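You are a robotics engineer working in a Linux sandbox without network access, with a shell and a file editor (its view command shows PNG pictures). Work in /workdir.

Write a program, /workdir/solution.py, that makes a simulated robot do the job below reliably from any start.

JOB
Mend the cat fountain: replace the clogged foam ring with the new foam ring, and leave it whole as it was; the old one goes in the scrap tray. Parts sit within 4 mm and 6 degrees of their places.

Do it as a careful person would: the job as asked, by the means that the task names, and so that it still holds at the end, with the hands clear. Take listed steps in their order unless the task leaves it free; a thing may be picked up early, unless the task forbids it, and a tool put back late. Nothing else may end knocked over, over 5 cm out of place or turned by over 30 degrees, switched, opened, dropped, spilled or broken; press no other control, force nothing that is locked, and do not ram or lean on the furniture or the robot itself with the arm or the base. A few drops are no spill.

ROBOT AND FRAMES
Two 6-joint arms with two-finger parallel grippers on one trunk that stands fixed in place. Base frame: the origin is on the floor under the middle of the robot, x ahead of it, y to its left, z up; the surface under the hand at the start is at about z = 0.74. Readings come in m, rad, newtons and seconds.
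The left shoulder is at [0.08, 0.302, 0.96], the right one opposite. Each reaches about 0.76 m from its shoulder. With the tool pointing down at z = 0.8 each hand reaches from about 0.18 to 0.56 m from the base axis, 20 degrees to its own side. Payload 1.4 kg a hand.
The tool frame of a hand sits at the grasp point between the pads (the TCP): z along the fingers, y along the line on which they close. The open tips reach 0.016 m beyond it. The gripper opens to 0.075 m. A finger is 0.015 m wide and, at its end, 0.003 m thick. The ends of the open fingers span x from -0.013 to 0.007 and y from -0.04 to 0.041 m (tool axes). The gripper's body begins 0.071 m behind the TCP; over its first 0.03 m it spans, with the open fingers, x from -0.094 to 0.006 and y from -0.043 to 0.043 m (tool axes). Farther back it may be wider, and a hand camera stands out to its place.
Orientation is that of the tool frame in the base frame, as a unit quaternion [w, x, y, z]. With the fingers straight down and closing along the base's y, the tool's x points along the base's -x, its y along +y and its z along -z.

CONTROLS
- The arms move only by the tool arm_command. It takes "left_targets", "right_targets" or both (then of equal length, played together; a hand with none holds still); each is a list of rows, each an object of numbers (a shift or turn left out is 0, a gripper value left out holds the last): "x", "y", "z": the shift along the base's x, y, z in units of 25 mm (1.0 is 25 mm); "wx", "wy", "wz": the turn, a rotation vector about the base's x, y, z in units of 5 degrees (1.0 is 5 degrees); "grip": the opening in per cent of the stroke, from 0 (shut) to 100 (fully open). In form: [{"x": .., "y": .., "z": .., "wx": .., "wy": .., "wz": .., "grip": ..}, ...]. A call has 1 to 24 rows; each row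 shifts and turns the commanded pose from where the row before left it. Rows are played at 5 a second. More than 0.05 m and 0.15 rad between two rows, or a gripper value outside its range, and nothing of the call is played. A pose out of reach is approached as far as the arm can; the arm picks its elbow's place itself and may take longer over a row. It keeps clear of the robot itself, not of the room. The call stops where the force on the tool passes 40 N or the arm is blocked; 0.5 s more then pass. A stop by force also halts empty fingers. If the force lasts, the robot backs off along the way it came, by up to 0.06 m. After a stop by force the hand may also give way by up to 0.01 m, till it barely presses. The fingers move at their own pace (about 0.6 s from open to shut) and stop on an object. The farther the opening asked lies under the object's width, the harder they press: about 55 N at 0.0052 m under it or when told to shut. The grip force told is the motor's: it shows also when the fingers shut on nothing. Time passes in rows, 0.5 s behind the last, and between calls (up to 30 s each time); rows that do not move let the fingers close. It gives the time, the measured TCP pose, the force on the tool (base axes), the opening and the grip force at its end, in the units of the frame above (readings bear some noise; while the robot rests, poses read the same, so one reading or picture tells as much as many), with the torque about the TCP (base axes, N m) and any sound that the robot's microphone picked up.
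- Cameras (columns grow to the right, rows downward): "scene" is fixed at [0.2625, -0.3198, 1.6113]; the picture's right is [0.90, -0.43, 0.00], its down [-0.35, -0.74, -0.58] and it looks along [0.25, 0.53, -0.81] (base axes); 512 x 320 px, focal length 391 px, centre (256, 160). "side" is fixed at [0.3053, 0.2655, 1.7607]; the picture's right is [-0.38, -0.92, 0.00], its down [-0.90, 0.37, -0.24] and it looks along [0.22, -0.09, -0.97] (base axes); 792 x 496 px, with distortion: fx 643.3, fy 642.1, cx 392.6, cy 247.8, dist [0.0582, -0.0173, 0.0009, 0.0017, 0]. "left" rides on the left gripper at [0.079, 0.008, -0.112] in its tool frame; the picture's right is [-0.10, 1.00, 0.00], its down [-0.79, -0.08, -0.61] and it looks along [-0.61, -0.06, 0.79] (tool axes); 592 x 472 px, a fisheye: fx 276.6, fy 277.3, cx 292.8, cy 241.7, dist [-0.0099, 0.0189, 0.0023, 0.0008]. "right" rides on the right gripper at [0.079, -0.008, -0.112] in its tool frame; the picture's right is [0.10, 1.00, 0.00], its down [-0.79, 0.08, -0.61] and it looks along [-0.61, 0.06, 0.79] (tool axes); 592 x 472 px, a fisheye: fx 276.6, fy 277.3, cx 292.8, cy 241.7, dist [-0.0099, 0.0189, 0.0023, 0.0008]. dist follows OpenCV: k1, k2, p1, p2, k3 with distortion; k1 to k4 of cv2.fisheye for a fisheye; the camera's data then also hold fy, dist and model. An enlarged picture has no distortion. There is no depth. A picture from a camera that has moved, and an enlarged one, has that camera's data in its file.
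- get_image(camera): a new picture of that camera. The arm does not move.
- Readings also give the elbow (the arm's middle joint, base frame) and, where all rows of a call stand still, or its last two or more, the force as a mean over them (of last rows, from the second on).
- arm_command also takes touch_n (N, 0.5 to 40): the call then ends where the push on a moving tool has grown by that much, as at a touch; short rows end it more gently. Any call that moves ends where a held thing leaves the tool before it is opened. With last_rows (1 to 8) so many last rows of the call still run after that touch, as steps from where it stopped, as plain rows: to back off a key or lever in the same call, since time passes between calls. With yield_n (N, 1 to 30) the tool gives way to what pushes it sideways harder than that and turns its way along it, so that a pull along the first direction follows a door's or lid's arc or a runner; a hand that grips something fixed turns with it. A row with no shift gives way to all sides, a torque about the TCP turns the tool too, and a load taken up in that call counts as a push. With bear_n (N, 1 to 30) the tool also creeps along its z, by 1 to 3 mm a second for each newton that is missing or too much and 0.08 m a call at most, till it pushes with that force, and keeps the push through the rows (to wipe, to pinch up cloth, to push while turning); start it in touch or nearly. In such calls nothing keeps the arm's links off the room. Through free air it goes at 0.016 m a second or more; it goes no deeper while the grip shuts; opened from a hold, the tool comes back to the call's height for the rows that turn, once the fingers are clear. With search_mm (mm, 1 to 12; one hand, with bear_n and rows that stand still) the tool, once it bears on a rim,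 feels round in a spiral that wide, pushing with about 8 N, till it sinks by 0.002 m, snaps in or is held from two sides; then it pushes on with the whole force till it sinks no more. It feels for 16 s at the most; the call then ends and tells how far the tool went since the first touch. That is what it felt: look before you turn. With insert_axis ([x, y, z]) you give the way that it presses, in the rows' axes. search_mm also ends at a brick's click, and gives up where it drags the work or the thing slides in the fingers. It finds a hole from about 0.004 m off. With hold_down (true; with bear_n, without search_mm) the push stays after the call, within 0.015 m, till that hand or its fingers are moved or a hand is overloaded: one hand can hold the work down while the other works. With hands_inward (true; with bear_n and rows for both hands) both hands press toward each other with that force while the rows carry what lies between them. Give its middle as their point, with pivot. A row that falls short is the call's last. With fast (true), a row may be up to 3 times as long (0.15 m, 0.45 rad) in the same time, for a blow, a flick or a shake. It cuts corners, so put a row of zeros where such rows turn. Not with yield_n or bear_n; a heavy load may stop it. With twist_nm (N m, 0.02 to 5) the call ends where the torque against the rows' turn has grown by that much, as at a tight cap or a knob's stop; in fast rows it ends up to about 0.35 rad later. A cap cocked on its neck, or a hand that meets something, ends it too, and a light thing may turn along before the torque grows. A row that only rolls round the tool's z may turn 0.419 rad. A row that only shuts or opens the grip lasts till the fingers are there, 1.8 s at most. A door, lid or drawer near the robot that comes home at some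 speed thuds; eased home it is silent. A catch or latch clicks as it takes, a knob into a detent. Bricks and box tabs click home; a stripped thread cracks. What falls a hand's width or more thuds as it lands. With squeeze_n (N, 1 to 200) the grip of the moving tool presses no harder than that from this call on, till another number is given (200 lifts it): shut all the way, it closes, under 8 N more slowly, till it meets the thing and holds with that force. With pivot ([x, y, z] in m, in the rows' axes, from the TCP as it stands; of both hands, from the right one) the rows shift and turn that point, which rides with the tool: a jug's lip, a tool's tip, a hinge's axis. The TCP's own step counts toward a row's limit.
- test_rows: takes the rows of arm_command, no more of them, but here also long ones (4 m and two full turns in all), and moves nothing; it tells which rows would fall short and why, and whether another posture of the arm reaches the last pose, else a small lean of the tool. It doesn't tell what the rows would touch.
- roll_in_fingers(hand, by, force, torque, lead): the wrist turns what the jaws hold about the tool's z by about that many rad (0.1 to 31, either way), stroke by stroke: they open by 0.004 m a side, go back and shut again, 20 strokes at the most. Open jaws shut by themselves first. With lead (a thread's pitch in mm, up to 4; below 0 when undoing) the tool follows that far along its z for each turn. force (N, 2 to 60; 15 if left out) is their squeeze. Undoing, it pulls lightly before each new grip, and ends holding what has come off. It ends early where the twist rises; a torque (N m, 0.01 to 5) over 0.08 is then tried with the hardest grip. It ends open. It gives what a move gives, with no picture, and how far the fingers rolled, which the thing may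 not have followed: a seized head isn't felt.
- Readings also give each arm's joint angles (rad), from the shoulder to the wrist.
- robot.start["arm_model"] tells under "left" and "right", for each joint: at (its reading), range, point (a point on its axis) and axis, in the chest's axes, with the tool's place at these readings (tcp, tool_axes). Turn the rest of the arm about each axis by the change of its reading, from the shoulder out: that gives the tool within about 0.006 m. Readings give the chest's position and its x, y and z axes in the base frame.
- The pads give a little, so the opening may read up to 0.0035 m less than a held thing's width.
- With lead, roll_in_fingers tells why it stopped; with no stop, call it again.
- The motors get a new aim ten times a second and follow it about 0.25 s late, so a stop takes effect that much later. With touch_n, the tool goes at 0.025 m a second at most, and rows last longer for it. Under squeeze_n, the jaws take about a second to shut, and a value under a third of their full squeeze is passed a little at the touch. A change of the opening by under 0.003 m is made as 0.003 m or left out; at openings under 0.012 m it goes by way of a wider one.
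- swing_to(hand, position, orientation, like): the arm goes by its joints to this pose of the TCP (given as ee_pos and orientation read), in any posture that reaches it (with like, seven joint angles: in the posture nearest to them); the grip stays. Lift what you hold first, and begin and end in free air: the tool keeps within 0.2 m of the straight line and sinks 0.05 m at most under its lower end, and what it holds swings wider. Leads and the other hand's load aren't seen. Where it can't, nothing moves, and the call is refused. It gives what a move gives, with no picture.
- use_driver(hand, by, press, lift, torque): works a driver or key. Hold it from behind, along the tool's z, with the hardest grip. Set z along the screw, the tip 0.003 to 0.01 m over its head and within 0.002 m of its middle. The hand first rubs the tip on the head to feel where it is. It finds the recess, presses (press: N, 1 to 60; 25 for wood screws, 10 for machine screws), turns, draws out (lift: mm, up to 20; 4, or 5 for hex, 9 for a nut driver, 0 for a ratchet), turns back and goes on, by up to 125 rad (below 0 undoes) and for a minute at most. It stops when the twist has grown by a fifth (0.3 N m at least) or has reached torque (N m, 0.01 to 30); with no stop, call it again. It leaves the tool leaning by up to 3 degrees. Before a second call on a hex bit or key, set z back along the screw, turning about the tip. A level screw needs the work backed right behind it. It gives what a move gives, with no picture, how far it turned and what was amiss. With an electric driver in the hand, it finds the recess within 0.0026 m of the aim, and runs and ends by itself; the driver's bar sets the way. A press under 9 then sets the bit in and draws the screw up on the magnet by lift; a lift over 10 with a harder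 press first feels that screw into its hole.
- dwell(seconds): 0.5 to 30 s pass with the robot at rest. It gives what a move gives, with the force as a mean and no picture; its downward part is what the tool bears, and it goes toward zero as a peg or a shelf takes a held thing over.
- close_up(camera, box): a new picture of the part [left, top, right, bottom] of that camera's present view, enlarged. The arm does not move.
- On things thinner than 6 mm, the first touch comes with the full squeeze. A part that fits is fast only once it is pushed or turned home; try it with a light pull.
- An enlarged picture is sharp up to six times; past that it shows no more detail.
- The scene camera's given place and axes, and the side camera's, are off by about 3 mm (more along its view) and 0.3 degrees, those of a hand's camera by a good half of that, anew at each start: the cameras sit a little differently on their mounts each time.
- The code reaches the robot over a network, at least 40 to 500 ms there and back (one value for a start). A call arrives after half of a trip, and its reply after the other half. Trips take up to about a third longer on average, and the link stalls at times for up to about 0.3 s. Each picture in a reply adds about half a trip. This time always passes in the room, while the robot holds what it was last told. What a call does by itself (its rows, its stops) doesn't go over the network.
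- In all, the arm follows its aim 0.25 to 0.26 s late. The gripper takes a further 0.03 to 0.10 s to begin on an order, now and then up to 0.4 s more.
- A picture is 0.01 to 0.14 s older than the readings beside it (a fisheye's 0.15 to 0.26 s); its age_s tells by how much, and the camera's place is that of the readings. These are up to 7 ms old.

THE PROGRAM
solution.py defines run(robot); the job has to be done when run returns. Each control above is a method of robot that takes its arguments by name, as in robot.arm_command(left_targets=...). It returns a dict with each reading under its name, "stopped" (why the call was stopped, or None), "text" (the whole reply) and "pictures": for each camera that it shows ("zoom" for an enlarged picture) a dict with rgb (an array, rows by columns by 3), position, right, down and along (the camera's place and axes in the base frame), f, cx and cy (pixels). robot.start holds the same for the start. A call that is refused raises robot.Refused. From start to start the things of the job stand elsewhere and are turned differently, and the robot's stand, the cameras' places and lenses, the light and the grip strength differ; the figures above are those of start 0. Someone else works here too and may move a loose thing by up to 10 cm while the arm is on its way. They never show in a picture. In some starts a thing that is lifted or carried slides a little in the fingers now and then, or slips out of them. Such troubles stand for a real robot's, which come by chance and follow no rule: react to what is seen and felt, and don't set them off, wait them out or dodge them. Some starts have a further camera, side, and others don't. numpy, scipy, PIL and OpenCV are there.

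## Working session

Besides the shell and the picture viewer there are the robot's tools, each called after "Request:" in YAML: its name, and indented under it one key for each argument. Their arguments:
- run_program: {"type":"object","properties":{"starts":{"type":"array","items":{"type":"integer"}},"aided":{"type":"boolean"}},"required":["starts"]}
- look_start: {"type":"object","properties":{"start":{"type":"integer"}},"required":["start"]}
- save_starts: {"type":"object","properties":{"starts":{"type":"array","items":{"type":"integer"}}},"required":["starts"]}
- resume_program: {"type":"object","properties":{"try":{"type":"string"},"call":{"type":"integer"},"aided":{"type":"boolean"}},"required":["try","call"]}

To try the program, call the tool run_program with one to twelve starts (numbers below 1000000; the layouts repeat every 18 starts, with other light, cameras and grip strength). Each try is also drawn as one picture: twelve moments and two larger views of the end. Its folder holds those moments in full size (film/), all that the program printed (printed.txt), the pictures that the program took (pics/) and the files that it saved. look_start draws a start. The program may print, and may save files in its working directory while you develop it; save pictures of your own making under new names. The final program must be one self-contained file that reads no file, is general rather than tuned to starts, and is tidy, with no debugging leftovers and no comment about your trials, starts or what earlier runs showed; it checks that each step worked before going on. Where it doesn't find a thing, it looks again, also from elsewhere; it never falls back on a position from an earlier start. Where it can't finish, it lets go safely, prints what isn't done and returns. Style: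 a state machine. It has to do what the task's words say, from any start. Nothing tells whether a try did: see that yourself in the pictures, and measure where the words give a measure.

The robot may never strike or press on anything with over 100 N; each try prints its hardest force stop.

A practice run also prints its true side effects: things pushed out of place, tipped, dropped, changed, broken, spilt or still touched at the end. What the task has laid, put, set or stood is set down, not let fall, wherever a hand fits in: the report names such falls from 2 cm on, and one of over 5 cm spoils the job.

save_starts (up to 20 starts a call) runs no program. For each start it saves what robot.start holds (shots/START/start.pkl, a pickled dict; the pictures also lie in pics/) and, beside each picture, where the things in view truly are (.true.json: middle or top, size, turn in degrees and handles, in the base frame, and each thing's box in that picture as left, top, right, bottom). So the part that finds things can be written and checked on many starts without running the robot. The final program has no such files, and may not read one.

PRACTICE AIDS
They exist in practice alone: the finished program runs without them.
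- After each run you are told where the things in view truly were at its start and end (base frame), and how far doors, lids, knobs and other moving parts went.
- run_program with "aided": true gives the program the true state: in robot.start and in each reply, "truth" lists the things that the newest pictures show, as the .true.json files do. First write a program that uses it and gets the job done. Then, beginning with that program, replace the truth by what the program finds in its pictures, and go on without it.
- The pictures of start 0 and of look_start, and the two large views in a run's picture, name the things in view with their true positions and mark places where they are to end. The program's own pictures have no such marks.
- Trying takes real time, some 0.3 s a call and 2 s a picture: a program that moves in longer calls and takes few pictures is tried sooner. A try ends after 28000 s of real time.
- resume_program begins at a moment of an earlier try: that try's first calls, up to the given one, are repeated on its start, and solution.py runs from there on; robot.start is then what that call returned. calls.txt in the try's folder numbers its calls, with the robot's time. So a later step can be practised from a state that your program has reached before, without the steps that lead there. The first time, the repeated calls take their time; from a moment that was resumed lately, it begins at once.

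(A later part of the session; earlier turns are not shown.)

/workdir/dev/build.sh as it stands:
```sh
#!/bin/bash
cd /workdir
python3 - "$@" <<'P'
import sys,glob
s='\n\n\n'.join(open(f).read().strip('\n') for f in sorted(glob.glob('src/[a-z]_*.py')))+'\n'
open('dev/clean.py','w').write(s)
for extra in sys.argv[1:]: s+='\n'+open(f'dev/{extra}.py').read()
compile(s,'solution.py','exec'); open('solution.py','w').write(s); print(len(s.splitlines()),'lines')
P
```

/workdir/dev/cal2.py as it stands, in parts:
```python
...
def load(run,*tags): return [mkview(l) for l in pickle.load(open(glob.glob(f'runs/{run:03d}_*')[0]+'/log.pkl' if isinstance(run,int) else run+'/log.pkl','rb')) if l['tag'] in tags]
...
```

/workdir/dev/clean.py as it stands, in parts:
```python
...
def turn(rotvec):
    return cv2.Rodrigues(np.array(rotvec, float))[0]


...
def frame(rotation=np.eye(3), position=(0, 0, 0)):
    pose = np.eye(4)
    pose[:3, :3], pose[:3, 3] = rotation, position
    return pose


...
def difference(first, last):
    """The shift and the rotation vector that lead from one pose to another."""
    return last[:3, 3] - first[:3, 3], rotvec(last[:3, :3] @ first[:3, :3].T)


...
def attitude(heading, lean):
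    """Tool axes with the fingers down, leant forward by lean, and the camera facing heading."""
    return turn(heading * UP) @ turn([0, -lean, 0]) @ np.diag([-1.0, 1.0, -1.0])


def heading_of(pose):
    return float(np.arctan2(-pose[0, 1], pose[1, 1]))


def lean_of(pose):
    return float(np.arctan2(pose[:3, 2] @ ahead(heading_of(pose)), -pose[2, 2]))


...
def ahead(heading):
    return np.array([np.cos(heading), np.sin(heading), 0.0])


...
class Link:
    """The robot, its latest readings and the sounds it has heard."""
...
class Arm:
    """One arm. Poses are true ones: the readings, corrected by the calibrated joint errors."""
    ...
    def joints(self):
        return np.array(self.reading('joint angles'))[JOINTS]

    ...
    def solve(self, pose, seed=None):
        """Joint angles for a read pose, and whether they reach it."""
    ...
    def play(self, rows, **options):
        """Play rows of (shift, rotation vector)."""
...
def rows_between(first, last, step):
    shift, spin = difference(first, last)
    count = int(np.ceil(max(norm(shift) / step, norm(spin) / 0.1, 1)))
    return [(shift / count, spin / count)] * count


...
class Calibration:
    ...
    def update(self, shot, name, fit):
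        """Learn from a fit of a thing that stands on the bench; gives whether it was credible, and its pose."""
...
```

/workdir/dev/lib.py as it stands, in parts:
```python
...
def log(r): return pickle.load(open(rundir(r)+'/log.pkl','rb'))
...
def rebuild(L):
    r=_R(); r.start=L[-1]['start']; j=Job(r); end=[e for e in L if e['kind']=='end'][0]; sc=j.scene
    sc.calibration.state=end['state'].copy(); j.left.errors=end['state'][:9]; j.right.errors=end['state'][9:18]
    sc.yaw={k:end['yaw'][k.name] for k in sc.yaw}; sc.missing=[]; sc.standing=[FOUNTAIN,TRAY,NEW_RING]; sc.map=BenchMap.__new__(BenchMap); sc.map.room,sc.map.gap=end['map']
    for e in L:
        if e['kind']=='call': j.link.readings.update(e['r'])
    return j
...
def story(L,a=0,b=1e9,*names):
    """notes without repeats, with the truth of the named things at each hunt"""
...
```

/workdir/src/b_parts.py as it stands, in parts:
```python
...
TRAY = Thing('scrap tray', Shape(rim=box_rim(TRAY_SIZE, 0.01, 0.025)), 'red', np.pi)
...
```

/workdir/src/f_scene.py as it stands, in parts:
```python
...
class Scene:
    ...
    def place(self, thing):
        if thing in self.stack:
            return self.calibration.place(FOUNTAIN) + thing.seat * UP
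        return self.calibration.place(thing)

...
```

```bash
cd /workdir; cat > /tmp/q.py <<'E'
exec(open('/workdir/dev/lib.py').read())
for r in ('22:3','22:8','22:12'):
    L=log(r); print('=====',r); story(L)
E
python3 /tmp/q.py 2>&1 | cut -c1-150 | head -120
```

```text
===== 22:3
survey daisy #0-15 t17 cpu13.2  
  #31  heard: pop 
loosen daisy #15-33 t55 cpu2.2  
take daisy #33-50 t75 cpu2.0 left l20 [0.53 0.27] 
take top #66-84 t110 cpu1.3 left l20 [0.42 0.51] 
take filter #100-120 t151 cpu1.2 left l20 [0.42  0.325] 
take clogged ring #134-157 t191 cpu2.0 left l20 [ 0.45  -0.045] 
take new ring #171-185 t219 cpu1.6 left l42 [0.4325 0.1363] 
take filter #214-228 t262 cpu0.9 left l20 [0.4328 0.136 ] 
take top #257-272 t305 cpu0.9 left l20 [0.4324 0.1359] 
take daisy #300-315 t348 cpu1.2 left l20 [0.4323 0.136 ] 
  #366 stopped in row 2 (left hand): the force on the tool passed its limit at 40 N (the readings are from after the stop); the co 
press clogged ring #340-370 t405 cpu0.9  
take clogged ring #370-387 t426 cpu1.6 right l49 [ 0.6898 -0.0248] 
#398 scrap clogged ring TROUBLE something is in the way of the clogged ring 
scrap clogged ring #387-398 t438 cpu0.5  
#405 recover clogged ring TROUBLE something holds the hand down 
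#409 recover clogged ring TROUBLE something holds the hand down 
#428 scrap clogged ring TROUBLE something is in the way of the clogged ring 
scrap clogged ring #415-428 t466 cpu0.5  
#434 recover clogged ring TROUBLE something holds the hand down 
#439 recover clogged ring TROUBLE something holds the hand down 
#442 search clogged ring TROUBLE no way was found to move the clogged ring 
  #454  heard: thud 
give_up clogged ring #450-457 t498 cpu0.3  
===== 22:8
survey daisy #0-15 t17 cpu13.9  
  #32  heard: pop 
loosen daisy #15-34 t58 cpu2.1  
take daisy #34-51 t79 cpu2.1 left l20 [0.32 0.15] 
take top #65-82 t113 cpu1.1 left l20 [0.4   0.355] 
take filter #96-120 t155 cpu1.2 left l20 [0.375 0.02 ] 
take clogged ring #134-157 t197 cpu2.4 left l20 [0.52 0.02] 
take new ring #172-189 t230 cpu1.2 left l28 [0.4865 0.1616] 
take filter #214-228 t270 cpu0.9 left l20 [0.4867 0.1614] 
take top #257-273 t317 cpu0.9 left l20 [0.4863 0.1608] 
take daisy #317-332 t376 cpu1.3 left l20 [0.4862 0.1605] 
  #377  heard: snap 
press clogged ring #358-382 t432 cpu0.9  
take clogged ring #382-399 t454 cpu1.6 right l49 [ 0.6834 -0.0216] 
scrap clogged ring #399-416 t472 cpu0.7  
check  #416-423 t488 cpu1.5  
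===== 22:12
survey daisy #0-15 t16 cpu12.5  
  #32  heard: pop 
loosen daisy #15-34 t55 cpu2.2  
take daisy #34-51 t75 cpu2.1 left l20 [0.475 0.045] 
take top #65-83 t109 cpu1.3 left l20 [0.39 0.56] 
take filter #100-121 t150 cpu1.2 left l20 [0.47  0.395] 
take clogged ring #138-164 t194 cpu1.4 left l49 [ 0.6675 -0.0148] 
  #173 stopped in row 1 (left hand): the force on the tool passed its limit at 40 N (the readings are from after the stop); the co 
#173 scrap clogged ring TROUBLE  1 (left hand): the force on the tool passed its limit at 40 
scrap clogged ring #164-173 t205 cpu0.6  
  #175 stopped in row 1 (left hand): the force on the tool passed its limit at 40 N (the readings are from after the stop); the co 
#175 recover clogged ring TROUBLE  1 (left hand): the force on the tool passed its limit at 40 
#175 recover clogged ring TROUBLE the clogged ring is not found 
  #178 stopped in row 1 (left hand): the force on the tool passed its limit at 40 N (the readings are from after the stop); the co 
#178 recover clogged ring TROUBLE  1 (left hand): the force on the tool passed its limit at 40 
  #180 stopped in row 1 (left hand): the force on the tool passed its limit at 40 N (the readings are from after the stop); the co 
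#180 recover new ring TROUBLE  1 (left hand): the force on the tool passed its limit at 40 
  #181 stopped in row 1 (left hand): the force on the tool passed its limit at 40 N (the readings are from after the stop); the co 
#181 recover new ring TROUBLE  1 (left hand): the force on the tool passed its limit at 40 
  #183 stopped in row 1 (left hand): the force on the tool passed its limit at 40 N (the readings are from after the stop); the co 
#183 recover new ring TROUBLE  1 (left hand): the force on the tool passed its limit at 40 
  #186 stopped in row 1 (left hand): the force on the tool passed its limit at 40 N (the readings are from after the stop); the co 
#186 recover new ring TROUBLE  1 (left hand): the force on the tool passed its limit at 40 
  #188 stopped in row 1 (left hand): the force on the tool passed its limit at 40 N (the readings are from after the stop); the co 
#188 recover new ring TROUBLE  1 (left hand): the force on the tool passed its limit at 40 
  #189 stopped in row 1 (left hand): the force on the tool passed its limit at 40 N (the readings are from after the stop); the co 
#189 recover new ring TROUBLE  1 (left hand): the force on the tool passed its limit at 40 
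  #191 stopped in row 1 (left hand): the force on the tool passed its limit at 40 N (the readings are from after the stop); the co 
#191 recover new ring TROUBLE  1 (left hand): the force on the tool passed its limit at 40 
  #193 stopped in row 1 (left hand): the force on the tool passed its limit at 40 N (the readings are from after the stop); the co 
#193 recover new ring TROUBLE  1 (left hand): the force on the tool passed its limit at 40 
  #194 stopped in row 1 (left hand): the force on the tool passed its limit at 40 N (the readings are from after the stop); the co 
#194 recover new ring TROUBLE  1 (left hand): the force on the tool passed its limit at 40 
  #196 stopped in row 1 (left hand): the force on the tool passed its limit at 40 N (the readings are from after the stop); the co 
#196 recover new ring TROUBLE  1 (left hand): the force on the tool passed its limit at 40 
  #198 stopped in row 1 (left hand): the force on the tool passed its limit at 40 N (the readings are from after the stop); the co 
#198 recover new ring TROUBLE  1 (left hand): the force on the tool passed its limit at 40 
  #200 stopped in row 1 (left hand): the force on the tool passed its limit at 40 N (the readings are from after the stop); the co 
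give_up new ring #198-200 t234 cpu0.0  
```

```bash
cd /workdir; cat > /tmp/q.py <<'E'
exec(open('/workdir/dev/lib.py').read())
def tr(L,a,b,side):
    for e in L:
        if not a<=e['n']<=b or e['kind']!='call' or f'{side}_ft_force' not in e['r'] or e['name']!='arm_command': continue
        r=e['r']; rows=e['args'].get(f'{side}_targets',[]); d=25*np.array([[w.get(k,0) for k in 'xyz'] for w in rows]).sum(0)
        print(e['n'],len(rows),'cmd',d.round(1),'at',(1e3*(e['pose'][side][:3,3]-[0,0,.74])).round(1),'lean %.1f'%np.degrees(lean_of(e['pose'][side])),'F',r[f'{side}_ft_force'],np.round(r[f'{side}_joint angles'],2), [l[:90] for l in r['text'].splitlines() if 'short' in l or 'reach' in l])
L=log('22:3'); tr(L,386,412,'right')
j=rebuild(L); print(j.right.limits, j.right.span, j.right.points, j.right.wrist, j.right.errors, j.scene.place(TRAY), np.degrees(j.scene.yaw[TRAY]))
L=log('22:8'); tr(L,398,416,'right')
j=rebuild(L); print(j.right.errors,j.scene.place(TRAY), np.degrees(j.scene.yaw[TRAY]))
L=log('22:12'); tr(L,163,176,'left')
j=rebuild(L); print(j.left.errors,j.scene.place(TRAY), np.degrees(j.scene.yaw[TRAY]))
E
python3 /tmp/q.py 2>&1 | cut -c1-220
```

```text
386 1 cmd [1.9 0.6 7.9] at [446.7 -48.1  51.8] lean 49.0 F [-0.3, -0.3, -2.4] [ 0.57  0.57  0.    2.17 -0.42  1.55  0.02] []
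388 10 cmd [231.2  18.3  26.2] at [683.  -23.3  89. ] lean 48.8 F [1.0, -0.1, 0.1] [0.41 1.36 0.   0.44 0.52 1.55 0.01] []
391 2 cmd [  4.4 -15.6 -52.4] at [693.3 -33.9  59.3] lean 48.8 F [-3.0, -1.1, 0.9] [0.39 1.5  0.   0.31 0.52 1.55 0.02] []
392 1 cmd [ -4.2  -1.8 -12.1] at [691.8 -35.   47.2] lean 48.2 F [-3.4, -1.0, 1.9] [0.39 1.53 0.   0.29 0.52 1.55 0.02] []
393 1 cmd [-2.4 -0.5 -0.1] at [689.3 -36.4  39.8] lean 47.3 F [0.2, 0.1, 1.8] [0.39 1.55 0.   0.27 0.54 1.55 0.02] []
394 1 cmd [0.4 0.9 7.1] at [684.6 -38.2  38.8] lean 45.9 F [-2.0, -0.9, 2.0] [0.39 1.53 0.   0.3  0.56 1.55 0.02] []
395 1 cmd [ 4.9  2.7 -6.3] at [694.5 -33.1  48.3] lean 49.0 F [-1.2, -1.9, 1.9] [0.39 1.54 0.   0.28 0.52 1.54 0.01] []
396 1 cmd [-5.1 -2.4 -5.7] at [686.7 -36.2  32.4] lean 46.5 F [0.8, -0.3, 2.2] [0.39 1.57 0.   0.24 0.56 1.54 0.01] []
397 1 cmd [ 2.6  0.6 -6.2] at [695.7 -34.1  40.6] lean 49.2 F [-1.5, 0.2, 3.5] [0.39 1.56 0.   0.27 0.5  1.55 0.01] []
398 2 cmd [ 6.1  1.4 14.2] at [686.8 -38.1  18.6] lean 46.3 F [2.5, 1.5, 0.1] [0.39 1.58 0.   0.28 0.52 1.55 0.01] []
399 1 cmd [ 0.3  0.1 20. ] at [688.8 -37.6  41.7] lean 47.1 F [-3.3, -0.4, 0.3] [0.39 1.52 0.   0.32 0.52 1.55 0.01] []
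400 1 cmd [-1.7 -0.3 20.1] at [687.6 -38.6  67. ] lean 47.2 F [4.7, 1.4, -2.4] [0.39 1.46 0.   0.35 0.56 1.55 0.01] []
401 1 cmd [-0.5  0.6 20.1] at [687.6 -38.5  66.7] lean 47.2 F [2.7, 1.3, -1.7] [0.39 1.46 0.   0.35 0.56 1.55 0.01] ['right hand out of reach, approached as far as the arm can: row 1 (row 1: the arm is stretc']
402 1 cmd [-0.8  0.5 20. ] at [683.1 -40.2  69.4] lean 45.8 F [-0.2, 0.3, -1.3] [0.39 1.45 0.   0.34 0.6  1.55 0.01] ['right hand out of reach, approached as far as the arm can: row 1 (row 1: the arm is stretc']
403 1 cmd [ 4.5  1.3 19.9] at [683.2 -40.5  81.8] lean 46.3 F [4.3, 2.5, -1.1] [0.39 1.42 0.   0.36 0.6  1.55 0.01] ['right hand out of reach, approached as far as the arm can: row 1 (row 1: the arm is stretc']
404 1 cmd [ 4.3  1.7 19.9] at [686.9 -38.9 106.2] lean 48.0 F [0.8, 0.4, -0.4] [0.39 1.41 0.   0.3  0.64 1.55 0.01] ['right hand out of reach, approached as far as the arm can: row 1 (row 1: the arm is stretc']
405 1 cmd [ 0.4  1.1 20.2] at [686.3 -39.1 104.5] lean 47.9 F [1.9, -0.2, -0.6] [0.39 1.41 0.   0.3  0.64 1.55 0.01] ['right hand out of reach, approached as far as the arm can: row 1 (row 1: the arm is stretc']
406 1 cmd [ 0.2  0.1 20. ] at [681.4 -41.6  98.7] lean 46.2 F [-0.6, -0.9, -0.6] [0.39 1.41 0.   0.31 0.66 1.55 0.01] ['right hand out of reach, approached as far as the arm can: row 1 (row 1: the arm is stretc']
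407 1 cmd [ 5.2  2.7 19.7] at [688.8 -38.  137.5] lean 50.0 F [-1.5, -0.4, 0.7] [0.39 1.37 0.   0.28 0.66 1.55 0.01] []
408 1 cmd [-2.  -0.8 14.2] at [688.4 -38.7 141.3] lean 50.1 F [-0.6, 0.3, 0.0] [0.39 1.36 0.   0.27 0.68 1.55 0.01] ['right hand out of reach, approached as far as the arm can: row 1 (row 1: the arm is stretc']
409 1 cmd [-1.7 -0.1 10.3] at [683.9 -39.1 123. ] lean 48.0 F [0.8, 0.9, -0.5] [0.39 1.39 0.   0.27 0.69 1.55 0.01] ['right hand out of reach, approached as far as the arm can: row 1 (row 1: the arm is stretc']
410 1 cmd [ 0.4  0.2 20. ] at [684.3 -39.6 132.7] lean 48.5 F [1.5, 0.4, -1.7] [0.39 1.36 0.   0.28 0.69 1.55 0.01] ['right hand out of reach, approached as far as the arm can: row 1 (row 1: the arm is stretc']
411 1 cmd [ 0.1  0.7 18.7] at [683.5 -40.1 145.2] lean 49.0 F [-1.6, -1.2, -0.5] [0.39 1.34 0.   0.29 0.7  1.55 0.01] ['right hand out of reach, approached as far as the arm can: row 1 (row 1: the arm is stretc']
412 1 cmd [0.7 0.4 6.1] at [680.3 -41.6 137.8] lean 47.7 F [1.9, 0.9, -2.0] [0.39 1.36 0.   0.27 0.72 1.55 0.01] ['right hand out of reach, approached as far as the arm can: row 1 (row 1: the arm is stretc']
[[-2.5831 -1.5359  0.0349 -1.5359  0.0349 -2.0595]
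 [ 3.0194  2.0595  3.0543  1.5359  3.1067  2.0595]] 0.6000789212233038 [[ 0.0599 -0.3001  0.9191]
 [ 0.0744 -0.2864  0.96  ]
 [ 0.1252 -0.2386  1.2146]
 [ 0.3083 -0.0663  1.2348]
 [ 0.3371 -0.0392  1.1609]
 [ 0.3086 -0.0664  1.1255]] [-0.0728  0.027  -0.1664] [ 0.0061  0.0044  0.0232 -0.0374  0.0203 -0.0092 -0.0331 -0.0177  0.0679] [ 0.7046 -0.0237  0.7409] -44.449409676587564
398 1 cmd [ 1.9  1.2 10. ] at [515.   17.9  49.9] lean 48.7 F [0.9, -0.5, -1.7] [ 0.61  0.8   0.    1.7  -0.21  1.6   0.  ] []
400 9 cmd [160.1 -42.8  32.3] at [674.2 -18.8  97.8] lean 50.0 F [-5.9, -4.0, 1.0] [0.44 1.23 0.   0.67 0.37 1.61 0.  ] []
403 2 cmd [  8.7 -10.2 -47.6] at [682.4 -29.4  49.8] lean 48.1 F [-10.7, -4.1, 1.8] [ 0.41  1.37  0.    0.56  0.37  1.6  -0.  ] []
404 1 cmd [ 0.5  1.6 -6. ] at [684.7 -27.7  45.4] lean 48.6 F [-3.5, -0.8, 1.6] [ 0.41  1.39  0.    0.55  0.36  1.59 -0.01] []
405 1 cmd [-1.8 -0.1 -6. ] at [684.4 -27.9  40.9] lean 48.8 F [0.2, 0.2, 1.1] [ 0.41  1.39  0.    0.56  0.34  1.59 -0.01] []
406 1 cmd [-1.5  0.1 -6. ] at [682.4 -28.4  33.6] lean 48.1 F [-0.7, -0.2, 0.3] [ 0.41  1.4   0.    0.56  0.34  1.59 -0.01] []
407 1 cmd [ 0.5  0.6 -6. ] at [683.7 -27.1  31.1] lean 48.7 F [-4.2, -2.6, 1.7] [ 0.42  1.41  0.    0.56  0.32  1.59 -0.01] []
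408 1 cmd [-0.8 -0.7 -4.5] at [685.2 -27.7  31.4] lean 49.2 F [0.7, 0.3, 1.2] [ 0.41  1.4   0.    0.58  0.3   1.59 -0.01] []
409 1 cmd [-2.3 -0.1 -4.8] at [686.  -26.9  29.2] lean 49.3 F [-6.8, -2.1, 1.6] [ 0.41  1.42  0.    0.56  0.31  1.59 -0.01] []
410 2 cmd [ 6.1  1.7 10.9] at [686.4 -27.4  29. ] lean 49.2 F [-10.5, -4.2, 1.9] [ 0.41  1.42  0.    0.55  0.31  1.59 -0.01] []
411 1 cmd [0 0 0] at [686.6 -26.2  30.3] lean 49.3 F [-0.4, -0.3, 0.5] [ 0.41  1.42  0.    0.55  0.31  1.59 -0.01] []
412 1 cmd [ 0. -0. 20.] at [683.8 -28.6  31.9] lean 48.1 F [7.7, 2.2, -1.8] [ 0.41  1.42  0.    0.54  0.35  1.59 -0.01] []
413 1 cmd [ 2.8  2.4 20. ] at [685.2 -28.1  46.7] lean 48.9 F [-4.0, -2.1, -1.2] [ 0.41  1.38  0.    0.55  0.35  1.59 -0.01] []
414 1 cmd [ 1.4  1.9 20. ] at [686.1 -24.7  67.9] lean 49.1 F [-6.7, -3.3, 0.8] [ 0.42  1.38  0.    0.48  0.43  1.59 -0.01] []
415 1 cmd [ 0.4 -1.5  7.5] at [687.5 -26.2  76.5] lean 49.5 F [-6.9, -3.1, -0.9] [ 0.41  1.36  0.    0.49  0.43  1.59 -0.01] []
[-0.004  -0.0035  0.0001 -0.006  -0.0309  0.0074  0.0043 -0.004   0.0466] [ 0.6997 -0.0172  0.7414] -44.89319659328123
163 1 cmd [-0.  -0.3 10. ] at [442.4 210.3 143.9] lean 48.2 F [0.2, -0.7, -1.9] [ 0.25  0.07  0.    2.36 -0.21  1.6   0.01] []
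165 15 cmd [ 210.8 -228.1  -56.1] at [656.4  -6.1  85.2] lean 47.7 F [-6.6, 3.8, 0.7] [0.5  1.25 0.   0.64 0.33 1.61 0.  ] []
168 2 cmd [  8.7  -9.7 -28.5] at [673.  -17.3  67.1] lean 50.0 F [-3.3, 3.0, 1.0] [0.5  1.44 0.   0.34 0.4  1.61 0.  ] []
169 1 cmd [ -8.2   2.6 -15.1] at [658.  -10.4  32.2] lean 45.6 F [3.9, -1.8, -0.2] [0.5  1.42 0.   0.48 0.36 1.61 0.  ] []
170 1 cmd [ 5.6 -4.  21.3] at [662.4 -15.8  54.2] lean 47.8 F [-7.2, 4.2, 1.2] [0.51 1.39 0.   0.47 0.36 1.61 0.01] []
171 1 cmd [ 1.8  1.3 -1.3] at [669.7 -19.3  73.2] lean 50.1 F [-2.8, 1.8, 0.4] [0.5  1.38 0.   0.44 0.36 1.61 0.01] []
172 1 cmd [-5.   4.6 -6.7] at [660.8 -13.7  60.2] lean 46.9 F [-6.7, 4.9, -0.8] [0.5  1.39 0.   0.45 0.4  1.61 0.01] []
173 1 cmd [ 3.4 -0.9 -5.7] at [654.8  -8.8  26.8] lean 44.6 F [-8.2, 4.0, 0.2] [0.5  1.43 0.   0.46 0.38 1.61 0.  ] []
174 1 cmd [-0.2  0.1 20. ] at [656.  -11.1  51.9] lean 45.2 F [-5.9, 3.6, 0.3] [0.5  1.4  0.   0.44 0.43 1.62 0.  ] []
175 1 cmd [-1.3  2.3 19.8] at [639.9  -1.9  36.2] lean 40.0 F [5.8, -4.1, -2.7] [0.5  1.4  0.   0.44 0.51 1.61 0.  ] []
176 1 cmd [0 0 0] at [640.5  -2.4  38.9] lean 40.4 F [3.9, -1.3, -0.8] [0.5  1.4  0.   0.45 0.5  1.61 0.  ] []
[-0.019  -0.0176  0.0022  0.0712 -0.0279 -0.0042  0.0261 -0.0055  0.0887] [ 0.6878 -0.0271  0.7434] -44.43023032374627
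```

```bash
cd /workdir; cat > /tmp/q.py <<'E'
exec(open('/workdir/dev/lib.py').read())
def cmd(L,a,b,side):
    j=rebuild(L); arm=getattr(j,side); st=L[-1]['start']; j.link.readings=dict(st); C=arm.read_pose
    for e in L:
        if e['kind']!='call': continue
        j.link.readings.update(e['r'])
        for w in e['args'].get(f'{side}_targets',[]):
            s=.025*np.array([w.get(k,0) for k in 'xyz']); r=np.radians(5)*np.array([w.get(k,0) for k in ('wx','wy','wz')])
            C=frame(turn(r)@C[:3,:3],C[:3,3]+s)
        if a<=e['n']<=b:
            q,ok=arm.solve(C); P=arm.read_pose
            print(e['n'],e['name'][:5],'t%.1f'%j.link.readings['clock'],'C',(1e3*(C[:3,3]-[0,0,.74])).round(0),'%.1f'%np.degrees(lean_of(C)),'R',(1e3*(P[:3,3]-[0,0,.74])).round(0),'%.1f'%np.degrees(lean_of(P)),ok,q[1:4].round(3),arm.joints[1:4].round(3))
L=log('22:3'); cmd(L,384,402,'right')
print([e['r']['text'] for e in L if e['kind']=='call' and e['n']==401][0])
L=log('22:12'); cmd(L,160,174,'left')
print([e['r']['text'] for e in L if e['kind']=='call' and e['n']==173][0])
E
python3 /tmp/q.py 2>&1 | cut -c1-420
```

```text
384 arm_c t423.8 C [444. -45.  35.] 47.8 R [444. -47.  30.] 47.4 True [ 0.605  2.175 -0.473] [ 0.62   2.176 -0.48 ]
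385 arm_c t424.7 C [445. -44.  45.] 47.8 R [443. -47.  39.] 47.2 True [ 0.574  2.169 -0.435] [ 0.586  2.175 -0.443]
386 arm_c t425.6 C [447. -44.  53.] 48.1 R [444. -47.  46.] 47.3 True [ 0.553  2.162 -0.412] [ 0.567  2.171 -0.422]
387 close t425.6 C [447. -44.  53.] 48.1 R [444. -47.  46.] 47.3 True [ 0.553  2.162 -0.412] [ 0.567  2.171 -0.422]
388 arm_c t428.8 C [678. -25.  79.] 47.0 R [678. -24.  82.] 47.1 True [1.365 0.441 0.515] [1.361 0.438 0.52 ]
389 close t428.8 C [678. -25.  79.] 47.0 R [678. -24.  82.] 47.1 True [1.365 0.441 0.515] [1.361 0.438 0.52 ]
390 close t428.8 C [678. -25.  79.] 47.0 R [678. -24.  82.] 47.1 True [1.365 0.441 0.515] [1.361 0.438 0.52 ]
391 arm_c t430.9 C [683. -41.  27.] 44.8 R [686. -37.  42.] 46.3 True [1.538 0.275 0.546] [1.499 0.309 0.524]
392 arm_c t431.9 C [678. -43.  15.] 43.4 R [684. -39.  30.] 45.6 False [1.579 0.225 0.579] [1.527 0.293 0.525]
393 arm_c t432.9 C [676. -43.  15.] 42.7 R [682. -40.  22.] 44.8 False [1.549 0.28  0.566] [1.546 0.274 0.541]
394 arm_c t433.8 C [676. -42.  22.] 42.9 R [677. -42.  22.] 43.4 False [1.527 0.299 0.567] [1.531 0.298 0.557]
395 arm_c t434.7 C [681. -40.  16.] 44.4 R [687. -37.  30.] 46.5 False [1.538 0.315 0.513] [1.538 0.278 0.515]
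396 arm_c t435.6 C [676. -42.  10.] 42.9 R [679. -40.  15.] 44.0 False [1.597 0.201 0.595] [1.573 0.241 0.56 ]
397 arm_c t436.6 C [679. -41.   4.] 43.8 R [688. -38.  23.] 46.7 False [1.595 0.24  0.541] [1.559 0.267 0.503]
398 arm_c t437.7 C [685. -40.  18.] 45.6 R [679. -42.   1.] 43.8 True [1.567 0.258 0.522] [1.581 0.278 0.518]
399 arm_c t438.7 C [685. -40.  38.] 45.6 R [681. -41.  24.] 44.6 False [1.559 0.195 0.592] [1.517 0.325 0.522]
400 arm_c t439.6 C [684. -40.  58.] 44.8 R [681. -42.  50.] 44.7 False [1.505 0.221 0.629] [1.459 0.346 0.557]
401 arm_c t440.5 C [683. -39.  78.] 43.8 R [681. -42.  49.] 44.7 False [1.357 0.435 0.584] [1.459 0.346 0.557]
402 arm_c t441.4 C [682. -39.  98.] 42.9 R [676. -44.  52.] 43.3 False [1.316 0.435 0.641] [1.45  0.339 0.595]
clock: 440.5
left_ee_pos: [0.2193, 0.3625, 1.0041]
left_orientation: [0.238, 0.007, 0.971, 0.006]
left_ft_force: [0.2, -0.3, -0.6]
left_moment: [-0.01, 0.0, 0.06]
left_opening: 0.027
left_gripper_force: 0.0
left_joint angles: [-0.461, -0.644, 0.0, 2.183, 1.164, 1.372, -0.431]
left_elbow: [-0.0641, 0.238, 1.171]
right_ee_pos: [0.6806, -0.0418, 0.7894]
right_orientation: [0.371, -0.176, 0.908, 0.084]
right_ft_force: [2.7, 1.3, -1.7]
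right_moment: [0.04, 0.01, -0.02]
right_opening: 0.0563
right_gripper_force: 1.4
right_joint angles: [0.389, 1.459, 0.0, 0.346, 0.557, 1.552, 0.012]
right_elbow: [0.321, -0.193, 0.989]
right hand out of reach, approached as far as the arm can: row 1 (row 1: the arm is stretched; short by 0.02 m and 0.017 rad)
right joints allow a turn about the tool's z of: [2.094, -2.094]
chest position: [-0.0, -0.0001, 0.96]
chest axes: [[1.0, 0.0, 0.0], [0.0, 1.0, 0.0], [0.0, 0.0, 1.0]]
stops so far: 1, the hardest at 40 N
160 arm_c t191.3 C [460. 206. 134.] 53.3 R [456. 205. 125.] 52.9 True [ 0.139  2.402 -0.329] [ 0.157  2.424 -0.363]
161 arm_c t192.2 C [459. 206. 144.] 53.1 R [455. 204. 136.] 52.8 True [ 0.107  2.384 -0.276] [ 0.12   2.407 -0.305]
162 arm_c t193.1 C [460. 207. 154.] 53.0 R [455. 205. 145.] 52.5 True [ 0.082  2.361 -0.226] [ 0.096  2.386 -0.255]
163 arm_c t194.0 C [460. 206. 164.] 53.1 R [455. 204. 155.] 52.5 True [ 0.056  2.343 -0.185] [ 0.07   2.363 -0.208]
164 close t194.0 C [460. 206. 164.] 53.1 R [455. 204. 155.] 52.5 True [ 0.056  2.343 -0.185] [ 0.07   2.363 -0.208]
165 arm_c t198.2 C [670. -22. 108.] 53.4 R [666. -20. 101.] 52.5 True [1.261 0.604 0.344] [1.25  0.644 0.333]
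166 close t198.2 C [670. -22. 108.] 53.4 R [666. -20. 101.] 52.5 True [1.261 0.604 0.344] [1.25  0.644 0.333]
167 close t198.2 C [670. -22. 108.] 53.4 R [666. -20. 101.] 52.5 True [1.261 0.604 0.344] [1.25  0.644 0.333]
168 arm_c t200.3 C [679. -31.  80.] 53.9 R [683. -33.  88.] 55.2 True [1.439 0.364 0.398] [1.443 0.337 0.396]
169 arm_c t201.4 C [671. -29.  64.] 51.6 R [669. -26.  52.] 50.8 True [1.412 0.453 0.376] [1.422 0.475 0.358]
170 arm_c t202.3 C [676. -33.  86.] 53.8 R [673. -31.  74.] 53.0 True [1.403 0.412 0.388] [1.391 0.469 0.358]
171 arm_c t203.2 C [678. -32.  84.] 53.9 R [680. -34.  94.] 55.3 True [1.423 0.376 0.403] [1.382 0.438 0.358]
172 arm_c t204.1 C [673. -27.  78.] 51.6 R [671. -29.  80.] 52.1 True [1.444 0.334 0.463] [1.388 0.447 0.398]
173 arm_c t205.3 C [677. -28.  72.] 52.5 R [666. -24.  46.] 49.8 True [1.461 0.332 0.433] [1.433 0.464 0.377]
174 arm_c t206.5 C [676. -28.  92.] 52.5 R [667. -27.  71.] 50.4 False [1.484 0.206 0.536] [1.4   0.436 0.426]
clock: 205.3
left_ee_pos: [0.6662, -0.0245, 0.7858]
left_orientation: [0.412, 0.215, 0.881, -0.086]
left_ft_force: [-8.2, 4.0, 0.2]
left_moment: [-0.04, -0.06, 0.04]
left_opening: 0.0557
left_gripper_force: 1.8
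left_joint angles: [0.501, 1.433, 0.0, 0.464, 0.377, 1.614, 0.003]
left_elbow: [0.307, 0.165, 0.9961]
right_ee_pos: [0.219, -0.36, 0.9983]
right_orientation: [0.245, -0.001, 0.97, 0.002]
right_ft_force: [0.4, -0.9, 0.1]
right_moment: [0.0, -0.03, 0.01]
right_opening: 0.075
right_gripper_force: 0.1
right_joint angles: [-0.469, -0.661, 0.0, 2.217, 1.141, 1.351, -0.422]
right_elbow: [-0.067, -0.235, 1.1679]
left joints allow a turn about the tool's z of: [2.094, -2.094]
chest position: [0.0, -0.0002, 0.96]
chest axes: [[1.0, 0.0, 0.0], [0.0, 1.0, 0.0], [0.0, 0.0, 1.0]]
stops so far: 1, the hardest at 40 N
stopped in row 1 (left hand): the force on the tool passed its limit at 40 N (the readings are from after the stop); the commanded pose is now the measured one
```

```bash
cd /workdir; cat > dev/e20.py <<'E'
def run(robot):
    np.set_printoptions(precision=3,suppress=True,linewidth=200)
    link=Link(robot); arm=Arm(link,'right'); C=arm.read_pose
    def go(P,step=.03):
        nonlocal C
        arm.play(rows_between(C,P,step)); C=P
    def show():
        d,s=difference(C,arm.read_pose); return '%4.0f/%4.0f/%4.1f'%(1e3*d@ahead(.41),1e3*d[2],np.degrees(lean_of(arm.read_pose)-lean_of(C)))
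    def at(r,z): return frame(attitude(.41,np.radians(49)),np.r_[arm.shoulder[:2],.74+z]+r*ahead(.41))
    go(at(.55,.2)); go(at(.62,.11))
    for q in (.8,.65,.55,.47,.4,.33):
        r=.62; j=arm.joints
        while True:
            j,ok=arm.solve(at(r,.09),j)
            if j[2]<q: break
            r+=.0005
        try:
            go(at(r,.11)); out=[show()]
            for k,(dr,z) in enumerate(((0,.10),(0,.094),(-.004,.088),(.003,.082),(-.002,.076),(0,.07))):
                go(at(r+dr,z)); out.append(show())
            for k in range(3):
                arm.play([(np.zeros(3),np.zeros(3))]); out.append('|'+show())
            print(q,'%.3f'%r,*out)
        except Trouble as t:
            print(q,*out,str(t)[:50]); C=arm.read_pose
    go(at(.55,.2))
E
dev/build.sh e20
```

```text
1870 lines
```

Request:
run_program:
  starts: [3,12]
  aided: true

```text
start 3: the program ran to its end; ended at 62 s after 63 calls; force stops 0; side effects: none; picture: runs/023_start3/film.png
truly, at the start (base frame, m): cat fountain bowl middle [0.432, 0.141, 0.789], turned -41.0 degrees; new foam ring middle [0.553, -0.089, 0.754], turned -134.0 degrees; fountain top middle [0.432, 0.141, 0.812], turned -41.0 degrees; daisy spout middle [0.432, 0.141, 0.839], turned -41.0 degrees; scrap top [0.696, -0.025, 0.744], turned -45.0 degrees
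truly, at the end (base frame, m): cat fountain bowl middle [0.432, 0.141, 0.789], turned -41.0 degrees; new foam ring middle [0.553, -0.089, 0.754], turned -134.0 degrees; fountain top middle [0.432, 0.141, 0.812], turned -41.0 degrees; daisy spout middle [0.432, 0.141, 0.839], turned -41.0 degrees; scrap top [0.696, -0.025, 0.744], turned -45.0 degrees; scrap tray middle [0.696, -0.025, 0.752], turned -45.0 degrees; label middle [0.798, -0.192, 0.815], turned -45.0 degrees; label feeder middle [0.824, -0.166, 0.777], turned -45.0 degrees; mailer left inner wall middle [0.874, -0.323, 0.741], turned to 0.0 degrees (shut 90.0, open 0.0)
truly, parts that move: mailer left inner wall turns from 90 (shut) to 0 (open) degrees: 0 at the start, 0 to 0 on the way, 0 at the end; mailer left wall top turns from 90 (shut) to 0 (open) degrees: -0 at the start, -0 to -0 on the way, -0 at the end; mailer left outer wall turns from 90 (shut) to 0 (open) degrees: 0 at the start, 0 to 0 on the way, 0 at the end; mailer left back ear turns from 90 (shut) to 0 (open) degrees: 0 at the start, 0 to 0 on the way, 0 at the end
0.8 0.665   -0/   7/ 0.5    0/   7/ 0.4    2/  11/ 0.6   -1/  -1/-0.5   -0/   7/ 0.5   -2/  -3/-0.6    0/   8/ 0.3 |   0/   8/ 0.3 |   0/   8/ 0.3 |   0/   8/ 0.3
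0.65 0.674    2/   9/ 0.7    2/  13/ 0.8    2/  10/ 0.5   -0/  -2/-0.4    1/   9/ 0.6   -2/  -8/-1.0   -3/  -0/-0.5 |  -3/   0/-0.5 |  -3/   0/-0.5 |  -2/   0/-0.5
0.55 0.679    2/   6/ 0.7   -0/   3/-0.1    0/   5/-0.0   -3/ -12/-1.3    4/  15/ 1.2   -6/ -16/-2.0   -3/  -3/-0.7 |  -3/  -3/-0.7 |  -3/  -3/-0.6 |  -3/  -3/-0.6
0.47 0.682   -0/   1/-0.0   -1/  -0/-0.4   -1/   0/-0.4   -6/ -17/-2.0    1/   8/ 0.5   -5/ -15/-1.6   -3/  -3/-0.6 |  -3/  -3/-0.6 |  -3/  -3/-0.6 |  -3/  -3/-0.6
0.4 0.683   -1/  -6/-0.0   -0/   4/ 0.1    0/   7/ 0.1   -1/  -4/-0.2   -1/   5/ 0.2   -2/  -7/-0.5   -0/   4/ 0.2 |   0/   5/ 0.3 |   0/   5/ 0.3 |   0/   5/ 0.3
0.33 0.685   -1/  -9/ 0.1   -5/ -20/-1.2   -4/ -14/-0.4   -7/ -24/-1.6   -2/  -5/-0.0   -8/ -26/-1.7   -2/  -5/ 0.4 |  -2/  -5/ 0.3 |  -2/  -5/ 0.3 |  -2/  -5/ 0.3

start 12: the program ran to its end; ended at 62 s after 63 calls; force stops 0; side effects: none; picture: runs/023_start12/film.png
truly, at the start (base frame, m): cat fountain bowl middle [0.469, 0.206, 0.789], turned -107.0 degrees; new foam ring middle [0.399, -0.014, 0.754], turned -69.0 degrees; fountain top middle [0.469, 0.206, 0.812], turned -107.0 degrees; daisy spout middle [0.469, 0.206, 0.839], turned -107.0 degrees; scrap top [0.696, -0.025, 0.744], turned -45.0 degrees; rain roof middle [0.074, 0.513, 0.758], turned 45.0 degrees
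truly, at the end (base frame, m): cat fountain bowl middle [0.469, 0.206, 0.789], turned -107.0 degrees; new foam ring middle [0.399, -0.014, 0.754], turned -69.0 degrees; fountain top middle [0.469, 0.206, 0.812], turned -107.0 degrees; daisy spout middle [0.469, 0.206, 0.839], turned -107.0 degrees; scrap top [0.696, -0.025, 0.744], turned -45.0 degrees; scrap tray middle [0.696, -0.025, 0.752], turned -45.0 degrees; label middle [0.798, -0.192, 0.815], turned -45.0 degrees; label feeder middle [0.824, -0.166, 0.777], turned -45.0 degrees; rain roof middle [0.074, 0.513, 0.758], turned 45.0 degrees; mailer left inner wall middle [0.874, -0.323, 0.741], turned to 0.0 degrees (shut 90.0, open 0.0); leaflet middle [0.785, 0.288, 0.873], turned -52.0 degrees
truly, parts that move: mailer left inner wall turns from 90 (shut) to 0 (open) degrees: 0 at the start, 0 to 0 on the way, 0 at the end; mailer left wall top turns from 90 (shut) to 0 (open) degrees: -0 at the start, -0 to -0 on the way, -0 at the end; mailer left outer wall turns from 90 (shut) to 0 (open) degrees: 0 at the start, 0 to 0 on the way, 0 at the end; mailer left back ear turns from 90 (shut) to 0 (open) degrees: 0 at the start, 0 to 0 on the way, 0 at the end
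0.8 0.665    2/   9/ 0.8    2/  11/ 0.7    3/  12/ 0.9   -1/  -3/-0.8    4/  11/ 1.4   -3/  -9/-1.5   -3/  -2/-0.7 |  -3/  -2/-0.7 |  -3/  -2/-0.7 |  -3/  -2/-0.7
0.65 0.674    2/  13/ 1.4    0/   9/ 0.3    2/  12/ 0.7   -5/ -13/-1.8    5/  16/ 1.9   -3/ -13/-1.5   -3/  -6/-1.1 |  -3/  -6/-0.9 |  -3/  -6/-0.9 |  -3/  -6/-0.9
0.55 0.679    8/  18/ 2.5   -2/  -9/-1.1   -3/ -14/-1.5   -2/  -9/-1.1    3/  11/ 1.3   -3/ -12/-1.3   -3/  -4/-0.9 |  -2/  -2/-0.6 |  -2/  -2/-0.6 |  -2/  -2/-0.6
0.47 0.682    2/   6/ 0.8    4/  15/ 1.2   -4/ -15/-1.8    1/  -4/-0.6    7/  20/ 2.5   -6/ -18/-2.6    0/   4/ 0.1 |   0/   4/ 0.1 |   0/   4/ 0.1 |   0/   4/ 0.1
0.4 0.684   -2/   1/ 0.1   -0/  10/ 0.3    0/  12/ 0.3  -11/ -30/-4.0    1/   7/ 0.9  -11/ -26/-3.3    2/  11/ 1.2 |   3/  12/ 1.2 |   3/  11/ 1.2 |   3/  11/ 1.2
0.33 0.685   -3/  -3/-0.3   -1/   8/ 0.4    0/  10/ 0.5  -10/ -27/-3.5   -1/   7/ 0.6  -11/ -25/-3.1   -4/  -2/-0.6 |  -4/  -2/-0.6 |  -4/  -2/-0.6 |  -4/  -2/-0.6
```

```bash
cd /workdir; cat > /tmp/q.py <<'E'
exec(open('/workdir/dev/lib.py').read())
L=log('22:13'); story(L,0,130)
for e in L:
    if e['kind']=='call' and 84<=e['n']<=96 and e['name']=='arm_command':
        r=e['r']; print(e['n'],(1e3*(e['pose']['left'][:3,3]-[0,0,.74])).round(1),'%.0f %.0f'%(np.degrees(lean_of(e['pose']['left'])),np.degrees(heading_of(e['pose']['left']))),r['left_joint angles'],r['left_ft_force'],[l for l in r['text'].splitlines() if l.startswith('left hand')])
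# all "left hand"/"right hand" remarks in all runs
import collections,re
C=collections.Counter()
for d in sorted(glob.glob('/workdir/runs/0[12][0-9]_start*/log.pkl'))[-26:]:
    try: L=pickle.load(open(d,'rb'))
    except Exception: continue
    if not isinstance(L,list): continue
    for e in L:
        if e.get('kind')=='call':
            for l in e['r']['text'].splitlines():
                if l.startswith(('left hand','right hand')): C[(d.split('/')[3],re.sub(r'[\d.]+','#',l)[:170])]+=1
for k,v in C.items(): print(v,*k)
E
python3 /tmp/q.py 2>&1 | cut -c1-330
```

```text
survey daisy #0-15 t18 cpu13.6  
  #32  heard: pop 
loosen daisy #15-34 t59 cpu2.0  
take daisy #34-51 t80 cpu2.3 left l20 [ 0.4   -0.055] 
take top #70-88 t126 cpu1.3 left l20 [0.265 0.24 ] 
#99 park top TROUBLE something is in the way of the top 
#115 park top TROUBLE something is in the way of the top 
84 [413.2  95.6 113. ] 20 -25 [0.531, 0.459, 0.0, 1.777, 0.489, 1.593, 0.108] [2.9, -1.0, -2.1] []
85 [412.6  95.5 122.8] 20 -25 [0.532, 0.443, 0.0, 1.758, 0.525, 1.593, 0.11] [0.7, -0.2, -3.6] []
86 [411.   96.9 130.6] 19 -25 [0.531, 0.442, 0.0, 1.723, 0.581, 1.593, 0.108] [-1.2, 0.2, -3.4] []
87 [415.6  95.4 141.1] 20 -25 [0.529, 0.433, 0.0, 1.693, 0.606, 1.593, 0.106] [-0.8, -0.3, -3.5] []
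89 [265.  241.3  79.2] 22 -16 [0.281, -0.183, 0.0, 2.695, 0.185, 1.559, 0.005] [0.1, 0.8, 1.1] []
91 [262.2 240.9  59.9] 21 -17 [0.288, -0.105, 0.0, 2.733, 0.082, 1.56, 0.009] [1.1, 0.0, -1.6] ["left hand out of reach, approached as far as the arm can: row 2 (row 2: the arm would meet the robot's body; short by 0.015 m and 0.017 rad)"]
92 [262.2 241.   59.9] 21 -17 [0.286, -0.103, 0.0, 2.733, 0.082, 1.56, 0.009] [0.6, 1.5, 0.0] ["left hand out of reach, approached as far as the arm can: row 1 (row 1: the arm would meet the robot's body; short by 0.014 m and 0.017 rad)"]
93 [262.1 241.   59.8] 21 -17 [0.286, -0.103, 0.0, 2.733, 0.082, 1.56, 0.009] [0.5, 0.9, 0.3] ["left hand out of reach, approached as far as the arm can: row 1 (row 1: the arm would meet the robot's body; short by 0.015 m and 0.017 rad)"]
94 [262.1 241.   59.8] 21 -17 [0.286, -0.103, 0.0, 2.733, 0.082, 1.56, 0.009] [0.1, 0.8, -0.6] ["left hand out of reach, approached as far as the arm can: row 1 (row 1: the arm would meet the robot's body; short by 0.015 m and 0.017 rad)"]
95 [262.  241.   59.8] 21 -17 [0.286, -0.103, 0.0, 2.733, 0.082, 1.56, 0.009] [0.8, -0.2, -0.7] ["left hand out of reach, approached as far as the arm can: row 1 (row 1: the arm would meet the robot's body; short by 0.006 m and 0.017 rad)"]
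96 [262.  241.   59.7] 21 -17 [0.286, -0.103, 0.0, 2.733, 0.082, 1.56, 0.009] [0.6, -0.4, 0.5] ["left hand out of reach, approached as far as the arm can: row 1 (row 1: the arm would meet the robot's body; short by 0.007 m and 0.017 rad)"]
8 021_start3 left hand out of reach, approached as far as the arm can: row # (row #: joint # at its end (# is at the shoulder); short by # m and # rad)
4 022_start12 left hand out of reach, approached as far as the arm can: row # (row #: the arm is stretched; short by # m and # rad)
4 022_start12 left hand out of reach, approached as far as the arm can: row # (row #: the arm can't take that pose from this posture; short by # m and # rad)
1 022_start12 left hand out of reach, approached as far as the arm can: row # (row #: joint # at its end (# is at the shoulder); short by # m and # rad)
128 022_start13 left hand out of reach, approached as far as the arm can: row # (row #: the arm would meet the robot's body; short by # m and # rad)
1 022_start14 left hand out of reach, approached as far as the arm can: row # (row #: the arm is stretched; short by # m and # rad)
1 022_start15 left hand out of reach, approached as far as the arm can: row # (row #: the arm can't take that pose from this posture; short by # m and # rad)
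22 022_start3 right hand out of reach, approached as far as the arm can: row # (row #: the arm is stretched; short by # m and # rad)
```

```bash
cd /workdir; cat > dev/e21.py <<'E'
import pickle,re
def run(robot):
    np.set_printoptions(precision=3,suppress=True,linewidth=200)
    link=Link(robot); arm=Arm(link,'left'); C=arm.read_pose; out=[]
    def row(a,b):
        s,w=difference(a,b); return dict(zip(('x','y','z','wx','wy','wz'),map(float,np.r_[s/.025,np.degrees(w)/5])))
    def at(h,sw,l,r,z): return frame(attitude(h+sw,l),np.r_[arm.shoulder[:2],.74+z]+r*ahead(h))
    k=0
    for h in (60,30,0,-20,-40,-55,-70):
      for sw in (0,50,-50):
        for l in (0,20,45):
          for z in (.015,.11):
            rs=np.arange(.40,.115,-.0125)
            P=[C]+[at(*np.radians([h,sw,l]),r,z) for r in rs]
            r=robot.test_rows(left_targets=[row(a,b) for a,b in zip(P,P[1:])])
            if k in (1,40): print(r['text'][:1200], {a:b for a,b in r.items() if a!='text'})
            k+=1; out.append((h,sw,l,z,rs,P[1:],r['text']))
    pickle.dump(out,open('map.pkl','wb'))
E
dev/build.sh e21
```

```text
1862 lines
```

Request:
run_program:
  starts: [13]
  aided: true

```text
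start 13: the program ran to its end; ended at 35 s after 126 calls; force stops 0; side effects: none; picture: runs/024_start13/film.png
truly, at the start (base frame, m): cat fountain bowl middle [0.432, 0.09, 0.789], turned -92.0 degrees; new foam ring middle [0.543, -0.111, 0.754], turned -109.0 degrees; fountain top middle [0.432, 0.09, 0.812], turned -92.0 degrees; daisy spout middle [0.432, 0.09, 0.839], turned -92.0 degrees; scrap top [0.696, -0.025, 0.744], turned -45.0 degrees; leaflet middle [0.621, 0.356, 0.873], turned -59.0 degrees
truly, at the end (base frame, m): cat fountain bowl middle [0.432, 0.09, 0.789], turned -92.0 degrees; new foam ring middle [0.543, -0.111, 0.754], turned -109.0 degrees; fountain top middle [0.432, 0.09, 0.812], turned -92.0 degrees; daisy spout middle [0.432, 0.09, 0.839], turned -92.0 degrees; scrap top [0.696, -0.025, 0.744], turned -45.0 degrees; leaflet middle [0.621, 0.356, 0.873], turned -59.0 degrees
left hand would fall short: row 20, 21, 22, 23 (row 20: the arm would meet the robot's body; short by 0.006 m and 0.0 rad; no clear posture reaches the last pose from here) {'stopped': None, 'left hand would fall short': "row 20, 21, 22, 23 (row 20: the arm would meet the robot's body; short by 0.006 m and 0.0 rad; no clear posture reaches the last pose from here)", 'truth': [{'name': 'cat fountain bowl', 'centre': [0.432, 0.09, 0.789], 'size': [0.17, 0.17, 0.099], 'yaw': -92.0, 'tilt': 0, 'foot_top_z': [0.74, 0.839]}, {'name': 'new foam ring', 'centre': [0.543, -0.111, 0.754], 'size': [0.058, 0.058, 0.028], 'yaw': -109.0, 'tilt': 0, 'foot_top_z': [0.74, 0.768]}, {'name': 'fountain top', 'centre': [0.432, 0.09, 0.812], 'size': [0.172, 0.172, 0.02], 'yaw': -92.0, 'tilt': 0, 'foot_top_z': [0.802, 0.822]}, {'name': 'daisy spout',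 'centre': [0.432, 0.09, 0.839], 'size': [0.057, 0.057, 0.033], 'yaw': -92.0, 'tilt': 0, 'foot_top_z': [0.822, 0.855]}, {'name': 'scrap', 'top': [0.696, -0.025, 0.744], 'size': [0.104, 0.124], 'yaw': -45.0}, {'name': 'leaflet', 'centre': [0.621, 0.356, 0.873], 'size': [0.42, 0.193, 0.265], 'yaw': -59.0, 'tilt': 0, 'foot_top_z': [0.74, 1.005]}], 'pictures': {}}
left hand would fall short: row 13, 14, 15, 16, 17, 18, 19, 20, 21, 22, 23 (row 13: the arm would meet the robot's body; short by 0.01 m and 0.0 rad; no clear posture reaches the last pose from here) {'stopped': None, 'left hand would fall short': "row 13, 14, 15, 16, 17, 18, 19, 20, 21, 22, 23 (row 13: the arm would meet the robot's body; short by 0.01 m and 0.0 rad; no clear posture reaches the last pose from here)", 'truth': [{'name': 'cat fountain bowl', 'centre': [0.432, 0.09, 0.789], 'size': [0.17, 0.17, 0.099], 'yaw': -92.0, 'tilt': 0, 'foot_top_z': [0.74, 0.839]}, {'name': 'new foam ring', 'centre': [0.543, -0.111, 0.754], 'size': [0.058, 0.058, 0.028], 'yaw': -109.0, 'tilt': 0, 'foot_top_z': [0.74, 0.768]}, {'name': 'fountain top', 'centre': [0.432, 0.09, 0.812], 'size': [0.172, 0.172, 0.02], 'yaw': -92.0, 'tilt': 0, 'foot_top_z': [0.802, 0.822]}, {'name': 'daisy spout', 'centre': [0.432, 0.09, 0.839], 'size': [0.057, 0.057, 0.033], 'yaw': -92.0, 'tilt': 0, 'foot_top_z': [0.822, 0.855]}, {'name': 'scrap', 'top': [0.696, -0.025, 0.744], 'size': [0.104, 0.124], 'yaw': -45.0}, {'name': 'leaflet', 'centre': [0.621, 0.356, 0.873], 'size': [0.42, 0.193, 0.265], 'yaw': -59.0, 'tilt': 0, 'foot_top_z': [0.74, 1.005]}], 'pictures': {}}
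```

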